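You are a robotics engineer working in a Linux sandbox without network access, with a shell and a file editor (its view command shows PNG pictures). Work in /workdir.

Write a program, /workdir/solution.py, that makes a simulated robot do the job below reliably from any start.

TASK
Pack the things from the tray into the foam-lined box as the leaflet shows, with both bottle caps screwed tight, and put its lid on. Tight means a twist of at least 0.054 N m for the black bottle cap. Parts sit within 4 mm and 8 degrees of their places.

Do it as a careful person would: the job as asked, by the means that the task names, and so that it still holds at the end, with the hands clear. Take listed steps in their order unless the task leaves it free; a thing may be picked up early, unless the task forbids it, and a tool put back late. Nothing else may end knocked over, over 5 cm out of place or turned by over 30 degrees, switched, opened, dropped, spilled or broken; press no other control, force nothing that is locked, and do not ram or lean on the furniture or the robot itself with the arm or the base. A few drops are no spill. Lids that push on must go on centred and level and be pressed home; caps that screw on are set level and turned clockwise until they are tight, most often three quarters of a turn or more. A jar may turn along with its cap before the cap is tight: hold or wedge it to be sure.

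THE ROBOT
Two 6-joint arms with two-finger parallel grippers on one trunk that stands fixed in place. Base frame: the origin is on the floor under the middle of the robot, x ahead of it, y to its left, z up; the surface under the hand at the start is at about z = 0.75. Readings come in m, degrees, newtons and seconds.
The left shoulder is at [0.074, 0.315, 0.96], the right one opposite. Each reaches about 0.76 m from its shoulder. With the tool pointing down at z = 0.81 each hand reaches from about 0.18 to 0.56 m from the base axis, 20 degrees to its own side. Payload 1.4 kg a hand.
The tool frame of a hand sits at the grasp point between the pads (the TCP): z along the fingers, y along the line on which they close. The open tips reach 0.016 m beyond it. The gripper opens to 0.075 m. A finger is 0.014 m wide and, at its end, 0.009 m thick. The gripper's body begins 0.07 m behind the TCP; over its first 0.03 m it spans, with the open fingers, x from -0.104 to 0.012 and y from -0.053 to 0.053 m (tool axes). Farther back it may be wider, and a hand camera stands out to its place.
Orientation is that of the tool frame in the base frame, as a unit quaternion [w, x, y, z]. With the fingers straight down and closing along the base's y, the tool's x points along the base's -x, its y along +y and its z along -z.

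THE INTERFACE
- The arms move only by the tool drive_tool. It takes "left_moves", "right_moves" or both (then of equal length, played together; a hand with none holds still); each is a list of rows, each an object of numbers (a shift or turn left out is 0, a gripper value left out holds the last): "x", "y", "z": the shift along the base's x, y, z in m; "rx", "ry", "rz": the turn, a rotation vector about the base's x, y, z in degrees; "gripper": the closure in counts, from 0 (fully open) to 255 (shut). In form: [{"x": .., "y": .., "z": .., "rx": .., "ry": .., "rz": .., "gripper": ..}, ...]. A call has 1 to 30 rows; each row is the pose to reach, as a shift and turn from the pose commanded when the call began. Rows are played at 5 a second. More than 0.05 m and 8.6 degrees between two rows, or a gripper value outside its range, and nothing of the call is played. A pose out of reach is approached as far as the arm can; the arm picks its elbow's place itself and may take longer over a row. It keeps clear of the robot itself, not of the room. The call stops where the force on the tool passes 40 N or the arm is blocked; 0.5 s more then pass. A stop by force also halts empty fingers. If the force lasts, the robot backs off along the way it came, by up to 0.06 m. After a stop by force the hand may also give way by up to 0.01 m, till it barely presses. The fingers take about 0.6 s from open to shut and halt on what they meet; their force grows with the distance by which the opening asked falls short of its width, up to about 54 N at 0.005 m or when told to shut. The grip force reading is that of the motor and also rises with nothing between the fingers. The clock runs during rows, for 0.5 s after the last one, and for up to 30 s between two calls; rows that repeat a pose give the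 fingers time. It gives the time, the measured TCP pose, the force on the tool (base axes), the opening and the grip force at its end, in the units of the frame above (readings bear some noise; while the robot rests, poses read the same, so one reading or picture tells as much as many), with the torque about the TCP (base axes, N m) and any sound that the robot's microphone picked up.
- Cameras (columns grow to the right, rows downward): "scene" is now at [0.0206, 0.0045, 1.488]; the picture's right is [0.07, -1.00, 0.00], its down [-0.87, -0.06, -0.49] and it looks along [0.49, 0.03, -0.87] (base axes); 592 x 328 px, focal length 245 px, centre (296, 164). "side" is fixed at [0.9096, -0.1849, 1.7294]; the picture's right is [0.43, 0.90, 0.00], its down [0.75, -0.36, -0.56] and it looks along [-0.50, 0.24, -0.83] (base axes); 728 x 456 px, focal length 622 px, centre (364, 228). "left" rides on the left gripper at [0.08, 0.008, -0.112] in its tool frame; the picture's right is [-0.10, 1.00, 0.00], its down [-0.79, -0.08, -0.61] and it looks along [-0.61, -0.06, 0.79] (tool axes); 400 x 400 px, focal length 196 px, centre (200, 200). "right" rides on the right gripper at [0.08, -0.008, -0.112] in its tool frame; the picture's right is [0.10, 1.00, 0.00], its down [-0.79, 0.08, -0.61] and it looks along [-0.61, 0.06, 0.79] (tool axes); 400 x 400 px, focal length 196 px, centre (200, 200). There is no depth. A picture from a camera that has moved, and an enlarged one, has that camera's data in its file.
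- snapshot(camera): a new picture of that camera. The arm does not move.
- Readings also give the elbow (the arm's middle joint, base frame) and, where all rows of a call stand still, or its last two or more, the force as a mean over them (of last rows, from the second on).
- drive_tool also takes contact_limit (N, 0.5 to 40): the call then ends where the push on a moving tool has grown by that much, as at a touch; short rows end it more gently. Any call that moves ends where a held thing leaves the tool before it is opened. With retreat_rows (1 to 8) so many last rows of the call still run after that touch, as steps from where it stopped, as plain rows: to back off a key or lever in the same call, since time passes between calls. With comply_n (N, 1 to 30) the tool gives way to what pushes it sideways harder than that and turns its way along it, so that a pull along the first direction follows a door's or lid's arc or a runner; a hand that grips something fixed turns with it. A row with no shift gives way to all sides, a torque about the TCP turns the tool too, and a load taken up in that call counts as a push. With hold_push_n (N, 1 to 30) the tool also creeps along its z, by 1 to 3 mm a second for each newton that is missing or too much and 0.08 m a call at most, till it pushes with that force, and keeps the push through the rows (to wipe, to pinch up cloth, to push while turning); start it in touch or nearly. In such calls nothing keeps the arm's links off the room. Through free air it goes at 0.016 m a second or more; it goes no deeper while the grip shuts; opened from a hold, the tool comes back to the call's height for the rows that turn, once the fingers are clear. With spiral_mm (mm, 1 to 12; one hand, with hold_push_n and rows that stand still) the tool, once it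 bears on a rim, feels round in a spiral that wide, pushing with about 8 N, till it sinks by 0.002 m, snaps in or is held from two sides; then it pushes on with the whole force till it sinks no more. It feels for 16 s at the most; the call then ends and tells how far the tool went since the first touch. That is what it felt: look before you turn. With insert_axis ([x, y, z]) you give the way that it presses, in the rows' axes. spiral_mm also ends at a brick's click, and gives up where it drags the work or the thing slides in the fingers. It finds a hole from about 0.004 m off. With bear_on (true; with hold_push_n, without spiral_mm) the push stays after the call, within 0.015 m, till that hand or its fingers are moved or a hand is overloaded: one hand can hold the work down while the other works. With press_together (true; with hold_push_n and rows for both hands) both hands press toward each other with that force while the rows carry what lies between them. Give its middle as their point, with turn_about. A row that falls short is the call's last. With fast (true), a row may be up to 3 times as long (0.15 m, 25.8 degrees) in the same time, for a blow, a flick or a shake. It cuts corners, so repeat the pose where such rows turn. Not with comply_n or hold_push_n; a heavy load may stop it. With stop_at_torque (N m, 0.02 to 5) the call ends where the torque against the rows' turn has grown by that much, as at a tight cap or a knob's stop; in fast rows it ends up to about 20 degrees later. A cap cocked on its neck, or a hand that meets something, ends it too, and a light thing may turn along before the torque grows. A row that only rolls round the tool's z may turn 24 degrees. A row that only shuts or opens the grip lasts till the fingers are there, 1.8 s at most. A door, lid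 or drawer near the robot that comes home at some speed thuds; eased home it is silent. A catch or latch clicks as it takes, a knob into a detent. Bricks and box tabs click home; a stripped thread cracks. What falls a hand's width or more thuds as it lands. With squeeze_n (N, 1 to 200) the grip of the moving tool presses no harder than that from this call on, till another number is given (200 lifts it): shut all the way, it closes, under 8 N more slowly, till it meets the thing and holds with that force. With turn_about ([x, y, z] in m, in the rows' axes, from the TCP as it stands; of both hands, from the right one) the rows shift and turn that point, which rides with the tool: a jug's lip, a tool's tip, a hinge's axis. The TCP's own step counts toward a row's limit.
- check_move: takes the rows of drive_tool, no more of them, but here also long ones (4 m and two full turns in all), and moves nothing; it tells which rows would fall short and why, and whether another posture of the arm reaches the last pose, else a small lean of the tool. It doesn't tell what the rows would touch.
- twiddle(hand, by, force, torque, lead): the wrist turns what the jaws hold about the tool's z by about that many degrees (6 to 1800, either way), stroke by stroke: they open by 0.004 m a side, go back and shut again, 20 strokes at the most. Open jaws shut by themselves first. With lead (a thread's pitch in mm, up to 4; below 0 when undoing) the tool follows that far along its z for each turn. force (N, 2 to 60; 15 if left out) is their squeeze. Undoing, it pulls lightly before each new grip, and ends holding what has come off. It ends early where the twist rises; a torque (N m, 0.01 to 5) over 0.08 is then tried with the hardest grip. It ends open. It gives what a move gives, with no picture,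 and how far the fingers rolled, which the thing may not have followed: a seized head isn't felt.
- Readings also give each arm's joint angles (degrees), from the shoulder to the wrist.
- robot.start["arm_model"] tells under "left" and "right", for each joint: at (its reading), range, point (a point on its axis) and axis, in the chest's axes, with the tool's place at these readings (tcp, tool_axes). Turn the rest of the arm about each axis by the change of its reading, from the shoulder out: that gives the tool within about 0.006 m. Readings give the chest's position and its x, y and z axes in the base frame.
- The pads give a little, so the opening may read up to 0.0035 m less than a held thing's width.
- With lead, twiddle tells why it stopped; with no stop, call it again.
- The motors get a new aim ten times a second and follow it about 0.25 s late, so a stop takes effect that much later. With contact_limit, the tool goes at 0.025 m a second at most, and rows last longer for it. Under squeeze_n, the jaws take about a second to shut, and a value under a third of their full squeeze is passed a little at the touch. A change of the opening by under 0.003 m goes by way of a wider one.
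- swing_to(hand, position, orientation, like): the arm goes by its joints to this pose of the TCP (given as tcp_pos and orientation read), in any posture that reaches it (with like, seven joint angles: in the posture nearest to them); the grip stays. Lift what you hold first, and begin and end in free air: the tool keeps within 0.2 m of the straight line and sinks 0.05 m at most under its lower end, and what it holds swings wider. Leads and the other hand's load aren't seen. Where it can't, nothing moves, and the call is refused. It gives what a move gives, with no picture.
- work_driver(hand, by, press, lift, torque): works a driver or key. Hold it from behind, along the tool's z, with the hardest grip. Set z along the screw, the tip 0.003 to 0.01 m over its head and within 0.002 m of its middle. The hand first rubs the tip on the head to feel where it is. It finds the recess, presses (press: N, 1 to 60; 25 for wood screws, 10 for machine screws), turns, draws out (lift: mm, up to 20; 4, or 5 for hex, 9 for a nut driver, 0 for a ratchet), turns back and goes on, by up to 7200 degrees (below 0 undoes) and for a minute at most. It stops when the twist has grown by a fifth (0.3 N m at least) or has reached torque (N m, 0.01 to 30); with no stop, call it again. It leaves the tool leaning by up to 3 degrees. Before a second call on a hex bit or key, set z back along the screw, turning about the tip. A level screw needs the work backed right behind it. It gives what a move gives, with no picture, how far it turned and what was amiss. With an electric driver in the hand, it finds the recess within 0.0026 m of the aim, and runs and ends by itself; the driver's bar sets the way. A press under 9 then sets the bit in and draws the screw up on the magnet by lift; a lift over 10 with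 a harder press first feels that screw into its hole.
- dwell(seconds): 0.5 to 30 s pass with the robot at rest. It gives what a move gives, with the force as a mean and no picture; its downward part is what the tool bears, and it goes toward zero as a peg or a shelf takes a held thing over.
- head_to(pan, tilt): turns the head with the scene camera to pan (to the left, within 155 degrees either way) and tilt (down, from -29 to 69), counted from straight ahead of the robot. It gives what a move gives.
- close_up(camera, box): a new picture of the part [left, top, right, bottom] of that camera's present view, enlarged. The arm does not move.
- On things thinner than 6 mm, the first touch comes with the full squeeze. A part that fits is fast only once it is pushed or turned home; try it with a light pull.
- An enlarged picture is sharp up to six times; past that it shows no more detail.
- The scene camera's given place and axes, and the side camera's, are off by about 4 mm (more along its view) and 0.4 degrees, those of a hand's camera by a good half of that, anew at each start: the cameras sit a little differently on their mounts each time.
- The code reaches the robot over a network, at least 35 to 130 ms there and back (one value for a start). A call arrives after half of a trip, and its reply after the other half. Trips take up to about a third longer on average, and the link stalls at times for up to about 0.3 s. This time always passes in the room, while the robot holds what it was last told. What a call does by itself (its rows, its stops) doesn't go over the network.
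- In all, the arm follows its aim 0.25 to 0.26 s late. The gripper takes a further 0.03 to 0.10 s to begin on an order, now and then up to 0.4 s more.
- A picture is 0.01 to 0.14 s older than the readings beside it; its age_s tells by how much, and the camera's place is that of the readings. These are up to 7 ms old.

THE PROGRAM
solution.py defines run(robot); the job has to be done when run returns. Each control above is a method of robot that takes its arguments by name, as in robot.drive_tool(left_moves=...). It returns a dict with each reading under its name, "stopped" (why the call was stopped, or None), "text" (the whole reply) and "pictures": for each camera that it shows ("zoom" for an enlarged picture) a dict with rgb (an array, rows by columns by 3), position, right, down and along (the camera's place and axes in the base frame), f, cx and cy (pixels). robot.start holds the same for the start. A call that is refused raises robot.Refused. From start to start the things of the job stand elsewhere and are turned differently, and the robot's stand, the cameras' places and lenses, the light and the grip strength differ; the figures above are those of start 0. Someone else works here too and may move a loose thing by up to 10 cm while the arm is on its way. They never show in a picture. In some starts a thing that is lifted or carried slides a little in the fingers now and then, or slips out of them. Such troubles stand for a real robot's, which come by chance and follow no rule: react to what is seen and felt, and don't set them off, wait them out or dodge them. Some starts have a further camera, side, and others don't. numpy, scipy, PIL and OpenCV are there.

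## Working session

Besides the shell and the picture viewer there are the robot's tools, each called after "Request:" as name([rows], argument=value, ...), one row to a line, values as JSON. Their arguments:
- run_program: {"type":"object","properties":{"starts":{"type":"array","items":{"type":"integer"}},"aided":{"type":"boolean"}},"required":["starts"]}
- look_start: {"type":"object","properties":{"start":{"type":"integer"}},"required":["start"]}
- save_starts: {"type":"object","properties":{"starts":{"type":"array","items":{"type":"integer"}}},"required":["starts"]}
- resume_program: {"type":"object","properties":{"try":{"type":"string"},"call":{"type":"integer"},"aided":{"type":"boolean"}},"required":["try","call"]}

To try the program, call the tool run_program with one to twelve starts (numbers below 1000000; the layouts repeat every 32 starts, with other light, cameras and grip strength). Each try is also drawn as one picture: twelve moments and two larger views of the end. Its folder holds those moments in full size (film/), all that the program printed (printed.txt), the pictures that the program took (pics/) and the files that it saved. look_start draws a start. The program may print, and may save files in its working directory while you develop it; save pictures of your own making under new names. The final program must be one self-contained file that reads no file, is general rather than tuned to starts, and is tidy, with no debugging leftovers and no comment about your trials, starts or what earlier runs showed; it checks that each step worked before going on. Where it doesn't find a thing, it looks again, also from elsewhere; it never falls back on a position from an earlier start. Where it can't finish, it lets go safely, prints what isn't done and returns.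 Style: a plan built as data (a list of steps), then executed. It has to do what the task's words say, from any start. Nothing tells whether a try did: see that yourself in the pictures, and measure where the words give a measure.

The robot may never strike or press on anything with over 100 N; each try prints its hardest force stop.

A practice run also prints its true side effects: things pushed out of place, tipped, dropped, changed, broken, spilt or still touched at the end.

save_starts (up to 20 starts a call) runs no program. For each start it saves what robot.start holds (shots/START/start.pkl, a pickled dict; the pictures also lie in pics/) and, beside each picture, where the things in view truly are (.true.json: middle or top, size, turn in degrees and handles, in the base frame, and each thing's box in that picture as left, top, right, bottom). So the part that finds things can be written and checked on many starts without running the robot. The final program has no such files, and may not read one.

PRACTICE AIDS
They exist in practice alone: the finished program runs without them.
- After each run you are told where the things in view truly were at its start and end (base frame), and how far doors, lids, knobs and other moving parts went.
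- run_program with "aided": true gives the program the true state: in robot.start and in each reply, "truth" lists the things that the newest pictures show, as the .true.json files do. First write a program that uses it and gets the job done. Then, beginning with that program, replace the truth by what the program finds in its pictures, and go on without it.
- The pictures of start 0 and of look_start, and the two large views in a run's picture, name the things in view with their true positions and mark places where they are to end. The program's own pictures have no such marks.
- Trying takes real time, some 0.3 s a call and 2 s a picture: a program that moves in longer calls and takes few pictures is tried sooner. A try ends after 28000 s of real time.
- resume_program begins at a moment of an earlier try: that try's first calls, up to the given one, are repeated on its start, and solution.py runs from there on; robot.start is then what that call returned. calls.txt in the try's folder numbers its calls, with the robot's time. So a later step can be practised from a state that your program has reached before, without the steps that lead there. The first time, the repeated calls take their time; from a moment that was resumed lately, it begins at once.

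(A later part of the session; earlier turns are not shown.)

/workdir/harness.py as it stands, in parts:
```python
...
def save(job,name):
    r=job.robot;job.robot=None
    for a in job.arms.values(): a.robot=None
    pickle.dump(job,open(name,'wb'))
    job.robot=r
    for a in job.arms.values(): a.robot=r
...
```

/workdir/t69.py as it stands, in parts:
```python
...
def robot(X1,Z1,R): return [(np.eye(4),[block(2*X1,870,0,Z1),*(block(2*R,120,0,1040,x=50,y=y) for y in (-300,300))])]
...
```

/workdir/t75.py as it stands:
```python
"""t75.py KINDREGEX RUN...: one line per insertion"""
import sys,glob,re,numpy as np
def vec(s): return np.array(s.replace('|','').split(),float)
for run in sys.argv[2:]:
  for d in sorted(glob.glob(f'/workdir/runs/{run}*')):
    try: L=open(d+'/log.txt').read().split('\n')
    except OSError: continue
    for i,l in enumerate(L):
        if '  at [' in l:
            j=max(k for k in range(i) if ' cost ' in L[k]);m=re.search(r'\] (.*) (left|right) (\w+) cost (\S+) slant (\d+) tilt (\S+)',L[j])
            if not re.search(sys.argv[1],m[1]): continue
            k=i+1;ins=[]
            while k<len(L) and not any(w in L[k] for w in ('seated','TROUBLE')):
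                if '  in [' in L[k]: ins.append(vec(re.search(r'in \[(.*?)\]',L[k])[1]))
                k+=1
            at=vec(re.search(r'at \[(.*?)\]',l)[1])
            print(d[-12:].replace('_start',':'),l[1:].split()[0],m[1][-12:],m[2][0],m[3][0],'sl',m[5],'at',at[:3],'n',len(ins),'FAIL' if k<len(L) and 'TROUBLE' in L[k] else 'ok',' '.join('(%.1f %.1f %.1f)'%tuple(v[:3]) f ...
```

```bash
cd /workdir && awk -F'[][ ]' '$2>=395 && $2<=475' runs/037_start219/log.txt | cut -c1-220
```

```text
[397 850s 217c]  hold 0.84 0.82 41 [0.2 -0.1 -0.2 | 0.0 0.1 -0.0] [0.2 -0.2 -0.6 | -0.1 0.2 -0.0] 1
[397 850s 217c]  opening 0.0198
[399 854s 217c]  hold 0.75 0.77 41 [0.1 -0.0 -0.2 | -0.1 -0.0 -0.0] [0.0 -0.4 -1.6 | 0.1 0.0 -0.0] 1
[399 854s 217c]  box 0.93 641 [-0.1 0.2 0.3 | 0.0 0.0 0.2]
[400 854s 218c]  sight 0.83 96 [0.3 0.1 0.0 | -0.1 0.2 -0.6]
[403 858s 218c]  hold 0.79 0.77 40 [0.2 0.0 -0.0 | -0.0 0.0 -0.0] [0.3 -0.3 -0.8 | -0.3 0.1 -0.0] 1
[403 858s 218c]  box 0.87 75 [-0.2 0.1 -0.2 | -0.1 -0.0 -0.1]
[406 863s 218c]  at [-1.9 -0.8 2.2 | -0.2 0.3 0.0]
[407 864s 218c]  in [2.7 1.4 2.1 | 0.4 -0.7 0.0] [ 0.3 -1.   2. ]
[408 864s 218c]  box 0.91 59 [0.2 -0.7 0.4 | -0.1 -0.1 0.1]
[408 864s 218c]  rests 0.75 44 [2.5 1.7 0.1 | 0.5 -0.7 -0.1] [0.0 -0.4 0.1 | 0.0 -0.0 0.0]
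[411 868s 218c]  in [-0.1 -0.4 0.1 | 0.1 -0.1 0.0] [ 0.5 -0.5  3.3]
[412 868s 218c]  box 0.91 60 [0.1 -0.9 0.2 | -0.1 -0.1 0.1]
[412 868s 219c]  rests 0.72 44 [-0.2 0.8 -0.0 | 0.4 0.0 -0.0] [-0.4 -0.0 -0.0 | 0.3 0.1 -0.0]
[415 872s 219c]  in [-1.2 -1.4 -3.2 | 0.0 -0.0 0.3] [-1.3  5.2 -0.6]
[416 872s 219c]  box 0.92 60 [0.1 -0.3 0.0 | -0.1 -0.1 0.0]
[416 872s 219c]  rests 0.73 39 [-1.6 -0.2 0.0 | -0.2 0.3 0.3] [0.4 0.8 0.0 | -0.3 0.2 0.0]
[419 876s 219c]  in [-0.4 -1.3 -1.7 | -0.2 0.2 -0.2] [-0.5  0.9 -0.1]
[420 876s 219c]  box 0.92 60 [0.3 -0.7 0.3 | -0.1 -0.1 0.0]
[420 876s 219c]  rests 0.62 44 [-0.0 -0.9 -0.0 | -0.3 0.5 -0.3] [0.1 0.4 -0.0 | -0.2 0.1 -0.0]
[423 881s 219c]  in [0.5 -0.4 -2.0 | -0.2 -0.1 -0.0] [ 0.6 -0.7  0.9]
[424 881s 219c]  box 0.92 60 [0.4 -1.0 0.6 | -0.1 -0.1 -0.0]
[424 881s 219c]  rests 0.59 48 [0.3 2.1 -0.0 | -0.3 0.0 0.0] [0.2 0.5 -0.0 | -0.2 0.0 -0.0]
[427 885s 219c]  in [0.9 -0.9 0.5 | -0.1 0.0 0.3] [ 0.4 -0.5  2.2]
[428 885s 220c]  box 0.92 60 [0.7 -1.6 0.5 | -0.1 -0.1 0.0]
[428 885s 220c]  rests 0.59 50 [-0.7 -0.1 -0.0 | -0.1 0.2 0.2] [0.0 -0.0 -0.0 | -0.1 0.0 -0.0]
[431 888s 220c]  in [0.0 -0.4 -0.8 | 0.1 0.0 -0.1] [-0.7 -0.8  3.6]
[432 888s 220c]  box 0.92 60 [-0.0 -1.6 -0.8 | -0.1 -0.1 -0.1]
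[432 888s 220c]  rests 0.55 38 [0.7 -0.2 0.0 | 0.3 0.1 -0.1] [-0.7 -1.5 0.0 | 0.0 -0.0 0.0]
[435 892s 220c]  in [-0.4 -1.5 0.2 | 0.0 -0.1 -0.1] [-0.4 -1.7  2.9]
[436 892s 220c]  box 0.91 60 [0.0 -1.2 0.2 | -0.1 -0.1 -0.0]
[436 892s 220c]  rests 0.53 38 [-1.6 0.5 0.0 | 0.1 0.0 -0.1] [0.0 -0.0 0.0 | 0.0 0.0 -0.0]
[439 896s 220c]  in [0.8 -1.6 0.4 | -0.2 0.1 0.1] [ 0.2 -2.   3.3]
[440 896s 220c]  box 0.92 66 [0.3 -1.4 0.4 | -0.1 -0.1 -0.0]
[440 896s 220c]  rests 0.55 49 [1.5 -0.2 -0.0 | -0.2 0.1 0.2] [0.7 1.5 -0.0 | -0.1 -0.0 -0.0]
[443 900s 220c]  in [0.6 -0.6 0.6 | -0.2 -0.2 -0.3] [ 1.1 -1.7  3.7]
[444 900s 221c]  box 0.92 60 [0.1 -1.5 0.6 | -0.1 -0.1 -0.1]
[444 900s 221c]  rests 0.58 39 [1.5 0.7 0.0 | -0.1 -0.1 -0.2] [0.2 -1.6 0.0 | 0.0 -0.0 -0.0]
[447 904s 221c]  in [0.2 -2.6 -0.1 | -0.3 -0.1 -0.1] [-1.   1.5  3.2]
[448 904s 221c]  box 0.91 60 [0.1 -1.9 -0.0 | -0.1 -0.1 -0.1]
[448 904s 221c]  rests 0.58 39 [-1.5 -1.2 -0.0 | -0.1 0.0 0.0] [0.1 -0.0 -0.0 | 0.0 0.0 -0.0]
[451 908s 221c]  in [0.3 -2.8 -0.0 | -0.2 -0.1 -0.1] [-1.2  1.9  2.2]
[452 908s 221c]  box 0.92 62 [-0.2 -2.0 0.1 | -0.1 -0.1 -0.1]
[452 908s 221c]  rests 0.55 41 [2.1 -1.6 -0.0 | -0.0 0.0 0.1] [-0.1 0.0 -0.0 | 0.0 0.0 0.0]
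[455 912s 221c]  in [-0.8 -1.1 -0.4 | -0.2 -0.3 0.0] [-0.7 -0.3  2.5]
[456 912s 221c]  box 0.91 60 [-0.8 -0.8 -0.4 | -0.1 -0.1 -0.0]
[456 912s 221c]  rests 0.53 45 [-0.8 1.2 -0.0 | -0.1 -0.1 0.0] [-0.2 -0.3 -0.0 | -0.1 0.1 0.0]
[458 914s 221c] TROUBLE screw on the teal bottle's cap Trouble('the cap does not go into its place') enter:2036<insert:2043<deliver:1917<pack:1888<screw_on:2194
[458 914s 221c] == screw on the teal bottle's cap 2
[461 917s 222c]  hold 0.64 0.63 44 [-0.5 0.2 -0.1 | -0.2 -0.0 0.0] [-0.2 -0.0 1.9 | -4.5 -0.2 0.0] 1
[466 928s 222c]  set down [5.0 2.7 18.0 | 0.7 -1.3 0.1] [-1.9  2.  12.8]
[471 934s 222c]  sight 0.58 42 [0.6 1.6 -0.0 | -0.0 0.0 0.1]
```

```bash
cd /workdir && python t75.py '^(?!cap)' 034 035 036 037 | awk '$0 !~ / n 1 ok/' | cut -c1-200; python t75.py '^(?!cap)' 034 035 036 037 | wc -l
```

```text
034:116 522 eater heater l a sl 62 at [-0.1 -0.5  4.6] n 10 FAIL (-3.3 -1.6 1.1) (-0.8 3.1 -3.5) (-2.6 -6.0 3.5) (3.1 1.6 -4.1)
034:120 131 brown bottle l f sl 15 at [-0.   0.6  3.9] n 2 ok (-0.8 -0.4 -2.2) (0.5 0.0 -13.2)
034:120 455 ight battery l a sl 48 at [-0.6 -0.1  3. ] n 10 FAIL (-2.6 -3.1 -1.0) (-0.1 -1.0 1.4) (-1.9 -3.7 3.8) (2.2 3.4 -1.0)
034:120 629 ptor adaptor l f sl 15 at [1.1 1.  1.2] n 2 ok (1.1 1.3 -2.7) (-0.5 -1.3 -12.4)
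034:120 829 hread thread r f sl 0 at [-0.3 -0.2  4.3] n 2 ok (-0.5 0.1 -3.0) (0.2 0.0 -13.2)
034:120 858 ers plasters l f sl 15 at [0.8 0.4 2.3] n 2 ok (-0.3 -0.6 -2.3) (0.5 0.1 -13.2)
034:124 872 hread thread r f sl 0 at [-0.3 -0.2  2.7] n 2 ok (1.1 -1.3 -2.1) (0.5 1.4 -11.7)
034:124 957  cotton buds l f sl 0 at [-1.   0.2  2.2] n 10 FAIL (-1.1 -0.3 -3.0) (0.9 -0.7 -1.3) (0.8 -0.7 -0.4) (1.0 -0.7 -1.5)
034:125 131 brown bottle l f sl 30 at [1.2 0.9 3.3] n 10 FAIL (-3.0 -2.5 -1.1) (0.0 -0.6 0.2) (0.3 -0.6 -0.5) (-0.0 0.8 -0.2)
034:125 531 left battery l f sl 30 at [-0.9 -0.3  3.9] n 3 ok (1.8 1.2 -0.1) (-1.0 -2.0 -0.9) (0.9 -0.1 -7.8)
034:125 894 e white tube r f sl 30 at [0.1 0.1 5.4] n 2 ok (0.2 -1.8 0.6) (0.4 -0.1 -11.3)
034:126 959 ers plasters l f sl 15 at [-0.3  0.4  2.8] n 2 ok (-1.4 -1.4 -1.9) (-1.4 -0.4 -14.9)
034:130 768 ight battery r f sl 30 at [ 0.4 -0.8  5.1] n 2 ok (1.2 -2.7 -1.4) (0.7 -0.8 -5.4)
034:130 915 eater heater l a sl 62 at [-0.2  1.4  4.2] n 10 FAIL (-3.2 -0.0 -1.7) (-0.3 -0.3 -0.0) (-1.2 -0.6 -0.0) (0.2 -0.5 -0.4)
034:130 1335 e white tube l f sl 15 at [ 0.2 -1.2  3.1] n 2 ok (1.3 1.3 0.5) (0.1 -0.7 -10.4)
034:130 1454 ers plasters l f sl 15 at [0.8 0.6 2.9] n 3 ok (1.2 2.1 -1.8) (-0.2 -2.4 -0.2) (1.2 -0.9 -13.5)
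034:130 1514  cotton buds r f sl 15 at [ 0.  -0.6  5.2] n 2 ok (0.2 0.0 -3.4) (0.5 -0.2 -14.0)
034:131 721 ptor adaptor l f sl 15 at [1.  0.9 2.8] n 2 ok (-0.9 -1.2 -3.5) (-0.9 0.5 -8.9)
034:131 753 eater heater l f sl 30 at [0.8 0.9 2.9] n 2 ok (-1.2 0.3 -7.7) (-0.4 -0.1 -11.6)
034:131 1001 hread thread r f sl 0 at [ 1.  -0.6  3.8] n 3 ok (0.1 -1.4 -4.1) (-3.0 1.1 -0.8) (-0.0 -0.4 -11.7)
034:131 1065  cotton buds l f sl 45 at [-0.5 -0.1  5.3] n 10 FAIL (-4.5 -0.7 -4.4) (1.2 0.6 -0.0) (-0.6 -1.0 -1.5) (-0.7 0.8 -1.4)
034:131 1183  cotton buds r f sl 45 at [ 0.3 -1.3  3.8] n 2 ok (0.4 -0.1 -1.7) (1.1 0.4 -14.0)
034:141 441 rger charger l f sl 15 at [ 0.1 -1.   3.3] n 2 ok (1.1 -0.0 -3.1) (-0.0 -0.9 -11.3)
034:145 129 brown bottle l f sl 15 at [ 0.1 -1.2  6.3] n 2 ok (0.7 -0.3 -2.5) (-0.8 1.0 -12.9)
034:145 535 e green tube l f sl 15 at [-0.1 -0.2  2.6] n 2 ok (-0.0 0.7 -1.1) (-1.7 0.1 -12.1)
034:145 563 e white tube l f sl 30 at [-2.4 -1.7  4.8] n 10 FAIL (-3.9 -1.5 -2.4) (-6.6 -1.4 -1.4) (1.6 -0.1 2.0) (5.7 0.4 -1.4)
034:145 751 hread thread r f sl 0 at [0.4 0.4 4. ] n 2 ok (-0.7 -0.2 -3.1) (0.3 -0.2 -13.3)
034:145 806  cotton buds l f sl 15 at [-1.3  0.6  5.1] n 2 ok (-0.6 -0.5 -2.5) (0.8 -0.1 -12.3)
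035:147 720 hread thread r f sl 0 at [0.  0.3 4.1] n 2 ok (1.0 -0.1 -2.3) (-0.6 0.3 -12.8)
035:148 128 brown bottle l f sl 15 at [0.9 0.5 3. ] n 2 ok (0.3 -0.0 -1.1) (-1.0 0.4 -14.2)
035:148 443 ight battery l f sl 45 at [ 0.  -0.6  4.1] n 13 FAIL (-1.0 -0.3 -4.8) (-1.8 -2.6 2.1) (-5.1 -2.2 4.2) (1.9 1.1 -0.5)
035:148 575 ight battery l f sl 45 at [ 0.2 -0.4  5.7] n 13 FAIL (-1.0 -1.2 -2.8) (-1.3 -1.7 -1.6) (-1.1 -2.9 1.0) (-0.3 1.1 2.7)
035:148 792 ptor adaptor l f sl 0 at [-0.2  1.1  5. ] n 2 ok (-0.5 0.4 -3.7) (0.9 0.3 -12.6)
035:156 388 ight battery l a sl 31 at [ 0.9 -0.6  5.1] n 13 FAIL (-0.6 -0.9 -4.2) (-2.3 -0.8 -1.6) (-2.3 -1.0 -3.5) (-1.6 -0.4 -0.3)
035:156 516 ight battery l f sl 0 at [-0.4 -0.2  4.5] n 2 ok (1.3 0.1 -5.1) (0.8 0.4 -6.0)
035:156 549 rger charger l f sl 0 at [0.7 0.7 4.2] n 2 ok (-1.0 -0.5 -2.2) (0.0 0.4 -13.6)
035:157 133 brown bottle l f sl 30 at [1.4 0.6 1.3] n 13 FAIL (-0.9 -0.5 -5.4) (-0.3 -0.2 -4.3) (-2.3 -0.9 -4.3) (-2.1 -1.9 -2.4)
035:157 968 e green tube l f sl 30 at [2.5 0.9 4.8] n 2 ok (-1.7 -2.0 -1.2) (-1.2 0.1 -8.6)
035:165 734 ptor adaptor r f sl 30 at [0.9 0.2 4.8] n 3 ok (0.9 0.1 -3.1) (-0.9 0.5 -1.0) (1.8 1.2 -13.1)
035:166 664 ight battery r f sl 75 at [-1.7  0.5  3. ] n 2 ok (-1.1 0.5 -0.1) (0.5 -0.6 -7.8)
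035:166 958 hread thread r f sl 0 at [-0.1 -0.6  4.2] n 2 ok (-0.9 0.8 -4.3) (0.0 -0.1 -12.8)
035:166 1019  cotton buds l f sl 15 at [0.2 0.1 3.9] n 2 ok (0.2 -0.4 -2.6) (-0.3 0.7 -13.1)
036:201 367 ight battery l f sl 30 at [ 1.7 -0.2  1.5] n 4 ok (-1.0 -1.1 -4.5) (-0.9 -1.2 2.0) (-3.7 2.5 0.6) (-0.9 1.4 -6.5)
036:203 141 brown bottle r f sl 30 at [-0.3  0.1  4.4] n 2 ok (-0.6 0.9 -1.0) (0.2 -0.1 -7.7)
036:203 724 ptor adaptor r f sl 15 at [ 0.  -1.   4.3] n 2 ok (-0.4 0.5 -3.3) (-0.1 -0.5 -12.0)
036:206 495 ight battery l f sl 15 at [1.6 0.9 5.2] n 9 ok (-1.8 -0.7 -4.5) (0.0 -0.5 -3.7) (-1.6 0.5 -4.9) (-0.3 0.3 -4.3)
036:206 790 e white tube l f sl 15 at [ 0.1 -0.4  4.7] n 13 FAIL (0.1 0.2 -3.1) (-5.1 -1.9 -1.6) (-6.2 -1.1 -0.5) (5.3 1.0 1.0)
036:206 1236 hread thread r f sl 0 at [-0.3 -0.1  4.1] n 2 ok (0.6 -0.3 -3.9) (0.2 0.7 -12.5)
036:206 1292  cotton buds l f sl 15 at [-0.2 -0.1  4.1] n 2 ok (-0.2 -0.1 -2.3) (1.1 0.3 -12.7)
036:207 698 e white tube l f sl 15 at [-0.2  0.   4.2] n 2 ok (-0.5 -0.7 1.6) (0.8 0.4 -13.7)
037:209 721  cotton buds l f sl 15 at [-0.   0.1  4.5] n 3 ok (0.3 0.7 -6.9) (-1.5 -0.8 2.0) (1.9 -1.0 -11.0)
037:210 879 ers plasters l f sl 15 at [0.3 0.1 3.9] n 3 ok (1.3 1.4 -2.5) (-0.4 -1.9 -0.0) (2.2 0.8 -15.6)
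037:211 503 ptor adaptor l f sl 0 at [-0.5  0.2  5.2] n 2 ok (0.5 -0.6 -3.6) (-0.1 0.1 -13.2)
037:211 564 eel red reel l f sl 45 at [0.3 0.6 4.7] n 2 ok (1.7 -0.3 -2.1) (-1.8 -0.5 -13.8)
037:211 786  cotton buds l f sl 30 at [-0.7  0.7  5. ] n 2 ok (1.4 0.0 -2.5) (-1.3 -0.6 -13.8)
037:214 452 ptor adaptor l f sl 0 at [-0.4  0.   2.9] n 2 ok (-1.4 -0.8 -2.0) (-0.4 0.9 -13.1)
037:215 538 ight battery l f sl 30 at [-0.3  0.8  2.3] n 2 ok (-2.3 -0.1 -1.3) (0.5 0.2 -6.9)
037:215 570 rger charger l f sl 15 at [-0.4  0.5  3.4] n 2 ok (0.2 -0.4 -2.4) (0.8 -0.9 -12.0)
037:215 809 hread thread r f sl 0 at [-0.6  0.   4.7] n 2 ok (1.5 -0.1 -2.9) (0.6 0.1 -13.6)
037:216 627 e green tube l f sl 0 at [-0.8 -0.5  0.2] n 2 ok (-1.0 -1.1 -4.7) (0.1 -0.2 -12.9)
037:216 722 hread thread r f sl 0 at [-1.1 -0.6  2.8] n 2 ok (-0.5 -0.5 -2.5) (0.0 -0.6 -12.7)
037:216 754 ers plasters l f sl 15 at [-0.3 -1.6  3.4] n 2 ok (0.5 0.1 -1.8) (0.9 -0.3 -13.8)
037:216 787  cotton buds l f sl 15 at [-0.1  0.4  4.2] n 2 ok (-0.7 -0.6 -2.8) (0.6 1.3 -13.5)
037:217 824  cotton buds l f sl 30 at [0.9 0.3 5. ] n 4 ok (-0.7 -0.3 -1.2) (1.4 0.1 -0.7) (0.0 -0.9 -0.8) (3.5 1.4 -11.8)
037:218 441 rger charger l f sl 15 at [-0.1 -0.2  3.1] n 2 ok (0.2 0.3 -3.9) (-0.7 -0.5 -10.0)
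037:219 141 brown bottle l f sl 15 at [-0.3 -0.7  1.9] n 13 FAIL (1.1 0.6 -7.6) (0.6 0.7 -7.7) (-0.9 -0.2 -4.5) (-0.5 0.3 -0.2)
459
```

```bash
cd /workdir && awk -F'[][ ]' '$2>=118 && $2<=250' runs/037_start219/log.txt | cut -c1-200 | grep -v ' box 0' | head -90
```

```text
[120 271s 59c]  print brown bottle 0.69 [ 2.476 -0.909]
[120 271s 60c] brown bottle brown bottle left final cost 3.5 slant 15 tilt 0 [-3.365  0.    50.557] [0. 1. 0.]
[122 275s 60c]  sight 0.67 147 [0.8 1.5 0.3 | 0.2 -0.0 0.9]
[126 278s 61c]  sight 0.71 145 [-0.2 -0.6 -0.1 | 0.2 -0.0 -0.2]
[127 279s 61c]  down [-0.6 -0.0 -0.9 | 0.1 0.0 -0.1] [ 0.7 -0.4 -0.3]
[128 279s 61c]  last sight 0.67 137 [-0.4 -0.3 -0.4 | 0.1 -0.1 0.0]
[129 280s 61c]  grip 0.0231 0.024 [0.2 1.2 2.4 | -0.2 -0.1 0.2] [0.5 0.2 1.1]
[132 283s 61c]  hold 0.74 0.79 119 [1.3 -0.5 -0.1 | -0.7 -1.1 0.2] [2.8 -0.2 -3.0 | -0.3 2.3 0.1] 1
[132 283s 61c]  opening 0.0231
[135 291s 62c]  hold 0.75 0.75 113 [0.0 -0.2 0.4 | -0.3 0.3 0.3] [1.9 -0.7 -0.1 | -0.9 -1.7 0.2] 1
[138 295s 62c]  hold 0.68 0.73 117 [1.2 -0.2 0.3 | -0.4 -0.7 0.2] [2.4 0.4 -1.9 | 0.4 1.8 0.1] 1
[138 295s 65c]  hold 0.68 0.73 117 [1.2 -0.2 0.3 | -0.4 -0.7 0.2] [2.4 0.4 -1.9 | 0.4 1.8 0.1] 21
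[141 302s 65c]  at [-0.3 -0.7 1.9 | 0.0 -0.0 0.2]
[142 304s 65c]  in [1.1 0.6 -7.6 | 0.3 -0.2 -0.0] [ 0.8 -1.1  0.1]
[143 304s 65c]  rests 0.61 108 [2.3 0.8 0.0 | 0.5 0.5 -0.1] [1.2 0.1 -0.0 | 0.3 0.7 -0.1]
[146 309s 65c]  in [0.6 0.7 -7.7 | 0.4 0.1 -0.2] [0.3 0.2 0.6]
[147 309s 65c]  rests 0.66 83 [-3.2 1.3 -0.1 | -0.7 -0.5 -0.2] [-3.8 0.3 -0.1 | -1.1 -0.5 -0.1]
[150 313s 65c]  in [-0.9 -0.2 -4.5 | -0.4 0.1 -0.0] [0.  0.4 3.1]
[151 313s 66c]  rests 0.66 48 [-0.7 -0.1 0.1 | 0.7 0.9 0.3] [0.3 0.8 0.1 | 1.1 0.8 0.3]
[154 318s 66c]  in [-0.5 0.3 -0.2 | 0.1 0.4 0.1] [0.  0.1 4.5]
[155 318s 66c]  rests 0.68 47 [0.0 1.4 0.1 | 1.2 0.3 -0.1] [0.1 0.2 0.1 | 1.1 -0.1 -0.2]
[158 322s 66c]  in [-0.6 0.7 -0.6 | 0.9 0.2 0.1] [-1.6  1.6  4.4]
[159 322s 66c]  rests 0.73 53 [-4.0 0.6 -0.1 | 1.3 0.2 0.0] [-2.3 0.3 -0.1 | 0.4 0.0 -0.1]
[162 327s 66c]  in [-2.0 0.5 -0.5 | 0.3 0.8 0.1] [0.8 0.6 7.1]
[163 327s 66c]  rests 0.63 62 [-2.1 -0.3 -0.0 | -0.7 1.0 0.2] [-0.2 -0.6 -0.0 | -0.9 0.3 -0.2]
[166 331s 66c]  in [-1.9 -0.6 -0.5 | -0.3 0.6 -0.1] [0.  0.5 4.7]
[167 331s 67c]  rests 0.74 53 [-3.7 2.0 0.1 | 0.5 1.9 0.1] [-0.3 0.4 0.1 | 0.9 1.3 0.1]
[170 335s 67c]  in [-1.7 -0.7 -0.4 | 0.5 1.4 -0.2] [0.4 0.2 6.6]
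[171 335s 67c]  rests 0.72 53 [-4.0 -0.6 -0.0 | 0.7 1.4 -0.1] [0.2 0.1 -0.0 | 0.2 -0.1 -0.1]
[174 339s 67c]  in [-0.5 -1.3 -0.4 | 0.1 0.9 -0.3] [ 1.3 -0.1  6.9]
[175 339s 67c]  rests 0.74 53 [-1.9 0.9 0.1 | 0.2 2.1 -0.0] [-0.2 -0.4 0.1 | 0.1 1.1 0.0]
[178 343s 67c]  in [-0.5 -1.9 -0.3 | 0.3 0.8 0.0] [-0.9  2.2  5.4]
[179 343s 68c]  rests 0.72 58 [-4.6 1.2 -0.0 | 0.2 0.4 -0.0] [0.8 0.1 -0.1 | -0.0 -0.5 -0.1]
[182 347s 68c]  in [3.5 -1.6 -0.5 | -0.0 0.3 0.3] [-0.8  3.4  4.7]
[183 347s 68c]  rests 0.74 51 [-2.1 -0.9 -0.0 | -0.0 0.1 0.1] [0.1 0.1 -0.0 | 0.2 -0.2 0.2]
[186 351s 68c]  in [5.3 -2.0 -0.9 | 0.0 -0.2 0.4] [-0.3  2.   6.3]
[187 351s 68c]  rests 0.72 58 [0.0 2.4 -0.1 | -1.0 -0.0 0.1] [0.1 -0.3 -0.1 | -0.7 -0.5 -0.0]
[190 354s 68c]  in [5.8 -2.5 -0.9 | 0.1 -0.5 0.3] [ 0.8 -0.5  5.8]
[191 354s 68c]  rests 0.66 57 [-2.2 0.4 -0.2 | 0.3 -1.1 0.2] [-1.9 0.3 -0.2 | 0.1 -0.8 0.0]
[193 357s 68c] TROUBLE pack the bottles Trouble('the brown bottle does not go into its place') enter:2036<insert:2043<deliver:1917<pack:1888<attempt:2312
[193 357s 68c] == pack the bottles 2
[198 362s 69c]  hold 0.37 0.4 57 [0.4 0.6 0.6 | -0.1 0.3 -0.2] [-6.6 0.9 -6.0 | -0.4 3.9 -0.4] 1
[198 362s 71c]  hold 0.37 0.67 57 [0.4 0.6 0.6 | -0.1 0.3 -0.2] [3.5 -1.1 -20.7 | -0.7 -1.6 -0.1] 21
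[204 378s 71c]  set down [-0.6 -1.2 0.8 | 0.1 0.1 -0.2] [-0.2  0.6  5. ]
[208 382s 71c]  sight 0.7 147 [1.8 0.8 0.1 | -0.0 0.1 0.3]
[216 401s 74c] spot 0.93 1516 [ 0.42  -0.119  0.75 ] -80.66491761326924
[216 401s 74c] follow [9.5 -2.0 -0.6 | 0.1 0.2 1.3]
[223 422s 76c] spot 0.91 671 [ 0.422 -0.428  0.751] -93.74892465106451
[223 422s 78c] brown bottle brown bottle left final cost 5.0 slant 30 tilt -0 [ 6.5    0.    49.258] [ 0. -1.  0.]
[226 437s 78c]  sight 0.64 139 [0.9 -1.8 0.6 | -0.1 -0.0 -1.0]
[231 440s 79c]  sight 0.67 147 [-0.4 -0.6 0.1 | -0.1 -0.1 0.3]
[232 442s 79c]  down [-0.7 1.4 -1.4 | -0.3 -0.2 -0.1] [ 0.3 -0.4 -0.3]
[234 443s 79c]  last sight 0.68 145 [-0.2 0.1 -0.4 | 0.3 0.1 0.1]
[235 444s 79c]  grip 0.0227 0.024 [-0.1 -0.1 0.2 | 0.0 0.0 0.1] [-1.  -0.5 -1.1]
[238 447s 79c]  hold 0.73 0.76 117 [-0.9 -0.7 -0.2 | -0.5 0.5 -0.2] [-1.7 -0.3 -1.3 | -0.2 -2.1 -0.2] 1
[238 447s 79c]  opening 0.0227
[240 451s 80c]  hold 0.75 0.81 116 [-0.8 -1.0 0.2 | -0.3 0.5 -0.1] [-2.4 -0.4 -1.4 | -0.2 -1.8 -0.4] 1
[243 455s 80c]  hold 0.72 0.8 117 [-0.4 -0.3 -0.2 | -0.3 0.2 0.2] [-2.7 -0.7 -1.6 | -0.7 -1.9 -0.1] 1
[246 460s 80c]  at [0.0 -0.1 4.7 | -0.1 -0.1 -0.0]
[247 461s 80c]  in [0.5 0.7 -8.0 | 0.3 -0.2 -0.1] [ 2.4 -1.8 -0.1]
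```

```bash
cd /workdir && cat src/50_arm.py src/30_cat.py
```

```text
# ---------------------------------------------------------------- the arms

# An arm's errors: the zero of each joint, the pose of its base, that of its camera, and each joint's sag under load.
OFFSET, BASE, MOUNT, SAG = slice(0, 6), slice(6, 12), slice(12, 18), slice(18, 24)
USUAL_ERRORS = np.r_[np.zeros(7), -0.7, np.zeros(10), 0, 0.05, 0.09, 0.35, 1.08, 0] * DEG
ERROR_SIGMA = np.r_[np.array([0.7, 0.7, 1, 4, 3, 4]) * DEG, np.diag(spread(0.4, (15, 6, 6))),
                    np.diag(spread(0.25, 2.5)), np.array([0.01, 0.04, 0.06, 0.25, 0.25, 0.1]) * DEG]
PICTURE_SIGMA = spread(0.08, 0.4)
PLAY = np.array([0.095, 0.045, 0.025, 0.025, 0.025, 0.065]) * DEG   # by which a link trails its motor
FRICTION = np.array([0.11, 0.23, 0.18, 0.16, 0.12, 0.18]) * DEG     # by which a motor trails its aim


class ArmModel:
    """Where the tool and its camera truly are at given joint readings."""

    def __init__(self, side, mount):
        self.shoulder, self.mount = SHOULDER[side], mount
        self.errors = USUAL_ERRORS.copy()
        self.sightings = []

    def tool(self, joints, errors=None):
        errors = self.errors if errors is None else errors
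        true = joints + errors[OFFSET] + errors[SAG] * weight_torques(joints)
        return self.shoulder @ to_pose(errors[BASE]) @ forward(true)

    def camera_in_tool(self, errors=None):
        return self.mount @ to_pose((self.errors if errors is None else errors)[MOUNT])

    def joints(self, tool):
        """The readings at which the tool is truly at these poses."""
        joints = backward(inverse(self.shoulder @ to_pose(self.errors[BASE])) @ tool) - self.errors[OFFSET]
        return joints - self.errors[SAG] * weight_torques(joints)

    def leeway(self, tool, which=slice(0, 6)):
        """The angle by which the joints stay inside their limits; negative where a pose can't be reached.

        The elbow has to stay bent, both as it is read and as it is without the shift of the base.
        """
        true = backward(inverse(self.shoulder @ to_pose(self.errors[BASE])) @ tool)
        low, high = true - np.maximum(self.errors[OFFSET], 0), true - np.minimum(self.errors[OFFSET], 0)
        limits = np.minimum(low - JOINT_LOW, JOINT_HIGH - high)[..., which].min(-1)
        elbow = np.minimum(low[..., 2], backward(inverse(self.shoulder) @ tool)[..., 2] + 10 * DEG)
        return np.nan_to_num(np.min([limits, (elbow + 60 * DEG) / 2, low[..., 1] + 32 * DEG], 0), nan=-1.0)

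    def learn(self, joints, camera, found, landmark):
        """Takes in a fit of a landmark, seen by a camera that was thought to be at the given pose."""
        seen = inverse(camera) @ found.pose
        shake = lever(inverse(seen)) @ PICTURE_SIGMA
        noise = shake @ shake.T + inverse(found.information + inverse(spread(20, 100) ** 2))
        self.sightings.append((joints, seen, np.linalg.cholesky(inverse(noise)).T, landmark))

    def solve(self):
        """Fits the errors to all sightings and gives each one's misfit, in standard deviations."""
        joints, seen, weights, landmarks = map(np.array, zip(*self.sightings))

        def misfit(errors):
            camera = self.tool(joints, errors) @ self.camera_in_tool(errors)
            return (weights @ to_step(inverse(camera @ seen) @ landmarks)[..., None])[..., 0]

        for _ in range(6):
            residual = misfit(self.errors)
            slopes = np.stack([(misfit(self.errors + 1e-6 * e) - residual) / 1e-6 for e in np.eye(24)], -1)
            size = np.sqrt((residual ** 2).mean(1))
            trust = np.repeat(1 / (1 + (size / max(2, 2 * np.median(size))) ** 2) ** 2, 6)
            slopes = slopes.reshape(-1, 24)
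            covariance = inverse(slopes.T * trust @ slopes + np.diag(ERROR_SIGMA ** -2))
            pull = slopes.T * trust @ residual.ravel() + (self.errors - USUAL_ERRORS) / ERROR_SIGMA ** 2
            self.errors = self.errors - covariance @ pull
        return size


def read_pose(reply, side):
    w, x, y, z = reply[side + '_orientation']
    pose = shift(*reply[side + '_tcp_pos'])
    pose[:3, :3] = Rotation.from_quat([x, y, z, w]).as_matrix()
    return pose


def read_joints(reply, side):
    joints = backward(inverse(SHOULDER[side]) @ read_pose(reply, side))
    if np.isnan(joints).any():
        q, sign = reply[side + '_joint angles'], 1 if side == 'left' else -1
        joints = np.array([-sign * q[0], q[1], q[3] - 90, q[4] - 90, sign * (q[5] - 90), sign * q[6]]) * DEG
    return joints


# ---------------------------------------------------------------- the kit

FOAM_TOP, POCKET_FLOOR, BOX_TOP, TRAY_FLOOR, LID_TOP = 30, 10, 90, 4, 28
POCKETS = {  # middle and size in the box's frame; round ones have no depth
    'left battery': (-77, 61, 105, 25), 'soap': (0, 61, 36, 22), 'right battery': (77, 61, 105, 25),
    'adaptor': (-98, 5, 62, 32), 'heater': (-33, 5, 52, 29), 'charger': (15.5, 5, 29, 29),
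    'white reel': (58, 5, 40, 20), 'red reel': (107, 5, 40, 20),
    'plasters': (-105, -55, 42, 20), 'white tube': (-58, -55, 24, 0), 'brown bottle': (-18, -55, 26, 26),
    'teal bottle': (18, -55, 26, 26), 'green tube': (56, -55, 24, 0), 'cotton buds': (90, -55, 20, 28),
    'thread': (119, -55, 22, 22)}


@dataclass(frozen=True)
class Place:
    """Where a part goes in the box's frame, with the heights of its foot as it enters and once it is in."""
    kind: str
    x: float
    y: float
    mouth: float
    floor: float


PLACES = {name: Place(name.removeprefix('left ').removeprefix('right '), *np.array([x, y, FOAM_TOP, POCKET_FLOOR]) * MM)
          for name, (x, y, *_) in POCKETS.items()}
PLACES |= {f'{colour} cap': Place('cap', *np.array([*POCKETS[f'{colour} bottle'][:2], 72, 66]) * MM)
           for colour in ('teal', 'brown')}
PLACES['lid'] = Place('lid', 0, 0, BOX_TOP * MM, 65 * MM)


@cache
def box_shape(filled=(), spacing=4.0):
    edges = outline(oblong(276, 196, BOX_TOP)) + outline(oblong(270, 190, BOX_TOP))
    for name, (x, y, width, depth) in POCKETS.items():
        edges += outline(oblong(18, 8, FOAM_TOP + 0.3, x, y + (depth or width) / 2 + 7))
        if name not in filled:
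            edges += outline(oblong(width, depth, FOAM_TOP, x, y) if depth else ring(width, FOAM_TOP, x, y, 16))
    walls = [block(276, 3, 0, BOX_TOP, y=y) for y in (-96.5, 96.5)]
    walls += [block(3, 196, 0, BOX_TOP, x=x) for x in (-136.5, 136.5)]
    return Shape(walls + [block(270, 190, 0, FOAM_TOP)], edges, spacing, bare=False)


def rounded(width, depth, z, radius):
    return [(x + radius * np.cos(a), y + radius * np.sin(a), z)
            for k, (x, y, _) in enumerate(oblong(width - 2 * radius, depth - 2 * radius, z))
            for a in np.linspace(k - 2, k - 1, 4) * np.pi / 2]


TRAY = Shape([Solid(rounded(337, 297, 0, 14) + rounded(340, 300, 10, 14))], spacing=6)
TRAY_SOLIDS = [block(340, 300, 0, TRAY_FLOOR), *(block(340, 4, 0, 11, y=y) for y in (-148, 148)),
               *(block(4, 300, 0, 11, x=x) for x in (-168, 168))]
LID = Shape([block(285, 205, 0, LID_TOP), block(44, 14, 24, 46, radius=3)], outline(oblong(72, 26, 29)), 4)
BOX = Shape([block(276, 196, 0, BOX_TOP)])


def bottle():
    return Shape([block(24, 24, 0, 52, radius=3.8), drum(12.9, 51, 63, 0.7)],
                 outline(ring(8.8, 63)) + labels(16.2, 25.3, 45.6, 24))


def plug(width, depth, height, radius, marks=()):
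    prongs = [block(1.4, 6.3, height - 1, height + 16, x=x) for x in (-6.4, 6.4)]
    return Shape([block(width, depth, 0, height, radius=radius)] + prongs, marks)


def reel():
    flanges = [block(38, 18, z, z + 5, radius=1.6) for z in (0, 49)]
    plugs = [block(13.6, 8, 52, 60, x=x, radius=1) for x in (-9, 9)]
    return Shape(flanges + [block(35, 15, 0, 54, radius=3)] + plugs)


def tube():
    shoulder, crimp = np.array(ring(21.7, 17)), np.array(ring(20, 76)) * [1.5, 0.065, 1]
    cap, levels = drum(21.7, 0, 17), [shoulder + share * (crimp - shoulder) for share in (0, 0.4, 0.7, 1)]
    return Shape([cap, *(Solid(np.vstack(pair)) for pair in zip(levels, levels[1:]))],
                 [*cap.edges(), *Solid(np.vstack([shoulder, crimp])).edges()], bare=False)


def battery():
    panels = labels(16.8, 2.6, 63, 104, np.pi / 2)
    return Shape([block(103, 23, 0, 66, radius=2.4)], labels(66.4, 24.5, 61.2, 23) + panels)


def carton(width, depth, height):
    return Shape([block(width, depth, 0, height)])


SLITS = [edge for k in range(4) for edge in labels(28.4, 22.1 + 6.3 * k, 24.2 + 6.3 * k, 27)]
SHAPES = {
    'teal bottle': bottle(), 'brown bottle': bottle(), 'cap': Shape([drum(20.2, 0, 13), drum(20.8, 12.2, 18.2)]),
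    'soap': carton(34, 20, 56), 'battery': battery(),
    'charger': plug(27, 27, 40, 2.6), 'heater': plug(50, 27, 56, 7, SLITS), 'adaptor': plug(60, 30, 46, 2.7),
    'red reel': reel(), 'white reel': reel(), 'green tube': tube(), 'white tube': tube(),
    'thread': carton(20, 20, 46), 'cotton buds': carton(18, 26, 72), 'plasters': carton(40, 18, 50), 'lid': LID}
CARTONS = ('soap', 'thread', 'cotton buds', 'plasters')
PRINTED = (*CARTONS, 'teal bottle', 'brown bottle')

WIDEST = 0.075
PADS = np.array([0, 0, 0.01])   # where the fingers bear on a part, in the tool's frame


@cache
def hand_solids(opening_mm, travel_mm=0):
    """The fingers and the body of a hand, in the tool's frame, with the room that each finger sweeps as it closes."""
    steps = [(16.3, 4.7, -7, 9), (4.7, -10.5, -31.5, 11), (-10.5, -33, -50, 18.5), (-33, -48, -79, 23)]
    fingers = [block(8 - back, thick + travel_mm, upper, lower,
                     x=(8 + back) / 2, y=side * (opening_mm + thick - travel_mm) / 2)
               for lower, upper, back, thick in steps for side in (-1, 1)]
    roots = block(116, opening_mm + 48, -70, -48, x=-46)
    return fingers + [roots, block(116, 108, -105, -68, x=-46), block(70, 70, -200, -105, x=-44),
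                      block(100, 40, -138, -108, x=50)]
```

```bash
cd /workdir && cat harness.py src/99_dev.py sub.py; sed -n 400,425p runs/037_start219/calls.txt | cut -c1-260; ls runs/037_start219
```

```text
import sys,pickle,time,traceback,os
sys.path.insert(0,'/workdir')
os.environ.setdefault('OMP_NUM_THREADS','1');os.environ.setdefault('OPENBLAS_NUM_THREADS','1')
import numpy as np,cv2
cv2.setNumThreads(1)
import kit
from kit import *
np.set_printoptions(precision=3,suppress=True,linewidth=220)
class Rec:
    """Wraps the robot; appends every call and reply to rec.pkl (pictures stay in pics/)."""
    def __init__(s,robot):
        s._r=robot;s.start=robot.start;s.Refused=robot.Refused;s.n=0;s.t=0;s.last=robot.start
        with open('rec.pkl','wb') as f: pickle.dump((0,'start',{},strip(robot.start)),f)
    def __getattr__(s,name):
        if name.startswith('_'): raise AttributeError(name)
        def call(**k):
            r=getattr(s._r,name)(**k);s.n+=1;s.t=r.get('t',s.t);s.last=r
            with open('rec.pkl','ab') as f: pickle.dump((s.n,name,k,strip(r)),f)
            return r
        return call
def strip(r):
    r=dict(r)
    if r.get('pictures'): r['pictures']={c:{k:v for k,v in p.items() if k!='rgb'} for c,p in r['pictures'].items()}
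    return r
def setup(robot):
    R=Rec(robot);open('log.txt','w').close();open('views.pkl','wb').close()
    def LOG(*w):
        with open('log.txt','a') as f: print('[%d %.0fs %.0fc]'%(R.n,R.t,time.process_time()),*w,file=f)
    kit.LOG=LOG
    look=kit.Arm.look
    def logged(s,*a,**k):
        v=look(s,*a,**k);v.n=R.n
        with open('views.pkl','ab') as f: pickle.dump(dict(n=R.n,side=s.side,tag=getattr(R,'__dict__').get('tag'),pose=v.pose,tool=s.tool,opening=s.opening,joints=s.joints,f=v.focal,c=v.centre),f)
        return v
    kit.Arm.look=logged
    return R,LOG
def save(job,name):
    r=job.robot;job.robot=None
    for a in job.arms.values(): a.robot=None
    pickle.dump(job,open(name,'wb'))
    job.robot=r
    for a in job.arms.values(): a.robot=r
def SHOW(view,shape,pose):
    with open('fits.pkl','ab') as f: pickle.dump((getattr(view,'n',0),next((k for k,s in SHAPES.items() if s is shape),'box'),pose),f)
kit.SHOW=SHOW
KIND={'brown bath':'brown bottle','teal mouth':'teal bottle','blue trave':'battery','pink soap ':'soap','black trav':'adaptor','white mat ':'heater','orange cub':'charger','white cabl':'white reel','red cable ':'red reel','white show':'white tube','green hand':'green tube','yellow pla':'plasters','purple cot':'cotton buds','beige thre':'thread'}
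def truthparts(T):
    out=[]
    for t in T:
        k=KIND.get(t['name'][:10])
        if k is None: continue
        p=standing(*t['centre'][:2],t['foot_top_z'][0],t['yaw']*DEG)
        out.append(Part(k,p@postures(SHAPES[k])[1] if t['tilt']>45 else p))
    return out
def load(name,R):
    job=pickle.load(open(name,'rb'));job.robot=R
    for a in job.arms.values(): a.robot=R
    return job
def drops(R,LOG,kinds):
    """Test of the recovery: lets go of the first part of each of these kinds on the way up."""
    rng=np.random.default_rng(int(abs(R.start['left_tcp_pos'][0])*1e6));rise=kit.Arm.rise;pick=kit.Packer.pick;todo=list(kinds)
    def picking(job,arm,part,leg):
        arm.drop=part.kind in todo
        return pick(job,arm,part,leg)
    def rising(arm):
        if arm.part and getattr(arm,'drop',False):
            arm.drop=False;todo.remove(arm.part.kind);h=rng.uniform(.025,.07);LOG('DROP',arm.part.kind,round(h,3))
            tool=arm.tool;arm.column(tool,h,0.01);arm.grip(arm.opening+.006);arm.grip(0,30)
            arm.column(tool,LIFT);arm.settle(arm.above(tool,LIFT),0.004);return
        return rise(arm)
    kit.Arm.rise=rising;kit.Packer.pick=picking
def full(robot,resume=None,first=0,faults=0):
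    R,LOG=setup(robot)
    if faults:
        rng=np.random.default_rng(int(abs(R.start['left_tcp_pos'][1])*1e6))
        kinds=faults if isinstance(faults,list) else list(rng.choice(list(COLOURS),faults,replace=False))
        LOG('FAULTS',kinds);drops(R,LOG,kinds)
    attempt=kit.attempt;count=[first]
    def logged(job,title,*actions):
        R.tag=title[:14];LOG('==',title,len(actions))
        try: ok=attempt(job,title,*actions)
        except Exception:
            LOG('CRASH',traceback.format_exc()[-900:]);raise
        if ok and title!='let go':
            count[0]+=1;save(job,f'job{count[0]}.pkl');LOG('saved',count[0])
        return ok
    kit.attempt=logged
    if resume:
        job=load(resume,R);kit.Job=lambda robot:job;kit.PLAN=kit.PLAN[first:]
    kit.run(R)
def LOG(*words):
    pass


def SHOW(*words):
    pass


def D(a, b):
    step = to_step(inverse(a) @ b)
    return '[%.1f %.1f %.1f | %.1f %.1f %.1f]' % (*step[3:] / MM, *step[:3] / DEG)


def TEXT(text):
    return [line for line in text.split('\n') if not line.startswith(('left_', 'right_', 'chest', 't:', 'right joints', 'left joints'))]


def WHERE(trouble):
    import traceback
    return '<'.join(f'{f.name}:{f.lineno}' for f in traceback.extract_tb(trouble.__traceback__)[::-1][:5])
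def sub(f,a,b):
    f='/workdir/src/'+[x for x in __import__('os').listdir('/workdir/src') if x.startswith(str(f))][0] if isinstance(f,int) else f
    s=open(f).read();assert a in s,(f,a);open(f,'w').write(s.replace(a,b))
def between(f,a,b,new):
    f='/workdir/src/'+[x for x in __import__('os').listdir('/workdir/src') if x.startswith(str(f))][0] if isinstance(f,int) else f
    s=open(f).read();i=s.index(a);j=s.index(b,i) if b else len(s);open(f,'w').write(s[:i]+new+s[j:])
400 854.8 s close_up
401 856.6 s drive_tool
402 858.2 s drive_tool
403 858.3 s close_up
404 859.9 s drive_tool
405 861.5 s drive_tool
406 863.1 s drive_tool
407 864.3 s drive_tool
408 864.3 s close_up
409 865.7 s drive_tool
410 867.1 s drive_tool
411 868.5 s drive_tool
412 868.6 s close_up
413 869.7 s drive_tool
414 870.9 s drive_tool
415 872.3 s drive_tool
416 872.4 s close_up
417 873.6 s drive_tool
418 875.2 s drive_tool
419 876.5 s drive_tool
420 876.6 s close_up
421 877.8 s drive_tool
422 879.2 s drive_tool
423 880.6 s drive_tool
424 880.7 s close_up
425 881.9 s drive_tool
calls.txt
film
film.png
fits.pkl
job1.pkl
job2.pkl
job3.pkl
job4.pkl
log.txt
pics
printed.txt
rec.pkl
solution.py
views.pkl
```

```bash
cd /workdir && cat > solution.py <<'EOF'
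import numpy as np
from PIL import Image
def run(robot):
    def show(tag,r): print(tag,r['left_tcp_pos'],r['left_ft_force'])
    def pic(n): Image.fromarray(robot.close_up(camera='left',box=[120,130,280,290])['pictures']['zoom']['rgb']).save(f'e{n}.png')
    show('start',robot.start);pic(0)
    show('push5',robot.drive_tool(left_moves=[{'z':-0.005},{'z':-0.005}]));pic(1)
    show('push3',robot.drive_tool(left_moves=[{'z':-0.003},{'z':-0.003}]))
    show('up',robot.drive_tool(left_moves=[{'z':0.012},{'z':0.024},{'z':0.024}]));pic(2)
    show('up',robot.drive_tool(left_moves=[{'z':0.012},{'z':0.024},{'z':0.024}]));pic(3)
EOF
```

```text
(no output)
```

Request:
resume_program(try="037_start219", call=416)

```text
start 219: the program ran to its end; ended at 876 s after 8 calls; force stops 0; side effects: kit oil cap is still touched; picture: runs/038_start219/film.png
truly, at the start (base frame, m): foam-lined travel box middle [0.416, -0.107, 0.795], turned -82.0 degrees; brown bath oil bottle middle [0.431, 0.182, 0.785], turned -90.0 degrees; teal mouthwash bottle middle [0.351, 0.263, 0.785], turned -28.0 degrees; blue travel battery middle [0.567, 0.31, 0.787], turned -130.0 degrees; blue travel battery middle [0.623, 0.145, 0.787], turned -90.0 degrees; pink soap carton middle [0.642, 0.346, 0.782], turned -3.0 degrees; black travel adaptor middle [0.591, 0.411, 0.781], turned -3.0 degrees; white mat heater middle [0.562, 0.185, 0.79], turned 4.0 degrees; orange cube charger middle [0.354, 0.317, 0.782], turned -126.0 degrees; white cable reel middle [0.576, 0.13, 0.784], turned 147.0 degrees; red cable reel middle [0.495, 0.315, 0.784], turned -90.0 degrees; white shower gel tube middle [0.406, 0.133, 0.792], turned -126.0 degrees; green hand cream tube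 middle [0.405, 0.327, 0.792], turned -49.0 degrees; yellow plaster carton middle [0.474, 0.249, 0.779], turned 120.0 degrees; purple cotton bud carton middle [0.639, 0.245, 0.79], turned -43.0 degrees; beige thread carton middle [0.458, 0.139, 0.777], turned 142.0 degrees
truly, at the end (base frame, m): foam-lined travel box middle [0.417, -0.108, 0.795], turned -82.0 degrees; brown bath oil bottle middle [0.393, -0.091, 0.792], turned -171.0 degrees; teal mouthwash bottle middle [0.367, -0.118, 0.792], turned 173.0 degrees; blue travel battery middle [0.567, 0.31, 0.787], turned -130.0 degrees; blue travel battery middle [0.623, 0.145, 0.787], turned -90.0 degrees; pink soap carton middle [0.642, 0.346, 0.782], turned -3.0 degrees; black travel adaptor middle [0.591, 0.411, 0.781], turned -3.0 degrees; white mat heater middle [0.562, 0.185, 0.79], turned 4.0 degrees; orange cube charger middle [0.354, 0.317, 0.782], turned -126.0 degrees; white cable reel middle [0.576, 0.13, 0.784], turned 147.0 degrees; red cable reel middle [0.495, 0.315, 0.784], turned -90.0 degrees; white shower gel tube middle [0.406, 0.133, 0.792], turned -126.0 degrees; green hand cream tube middle [0.405, 0.327, 0.792], turned -49.0 degrees; yellow plaster carton middle [0.474, 0.249, 0.779], turned 120.0 degrees; purple cotton bud carton middle [0.639, 0.245, 0.79], turned -43.0 degrees; beige thread carton middle [0.35, 0.199, 0.777], turned 90.0 degrees
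start [0.3459, -0.1712, 0.8671] [-0.6, 0.2, 0.9]
push5 [0.3461, -0.1689, 0.8632] [0.2, -3.5, 3.9]
push3 [0.3462, -0.1689, 0.8626] [-0.2, -2.9, 7.2]
up [0.3441, -0.1615, 0.8682] [-0.4, 1.4, 0.1]
up [0.3446, -0.1621, 0.8926] [-1.0, 2.1, -1.1]
```

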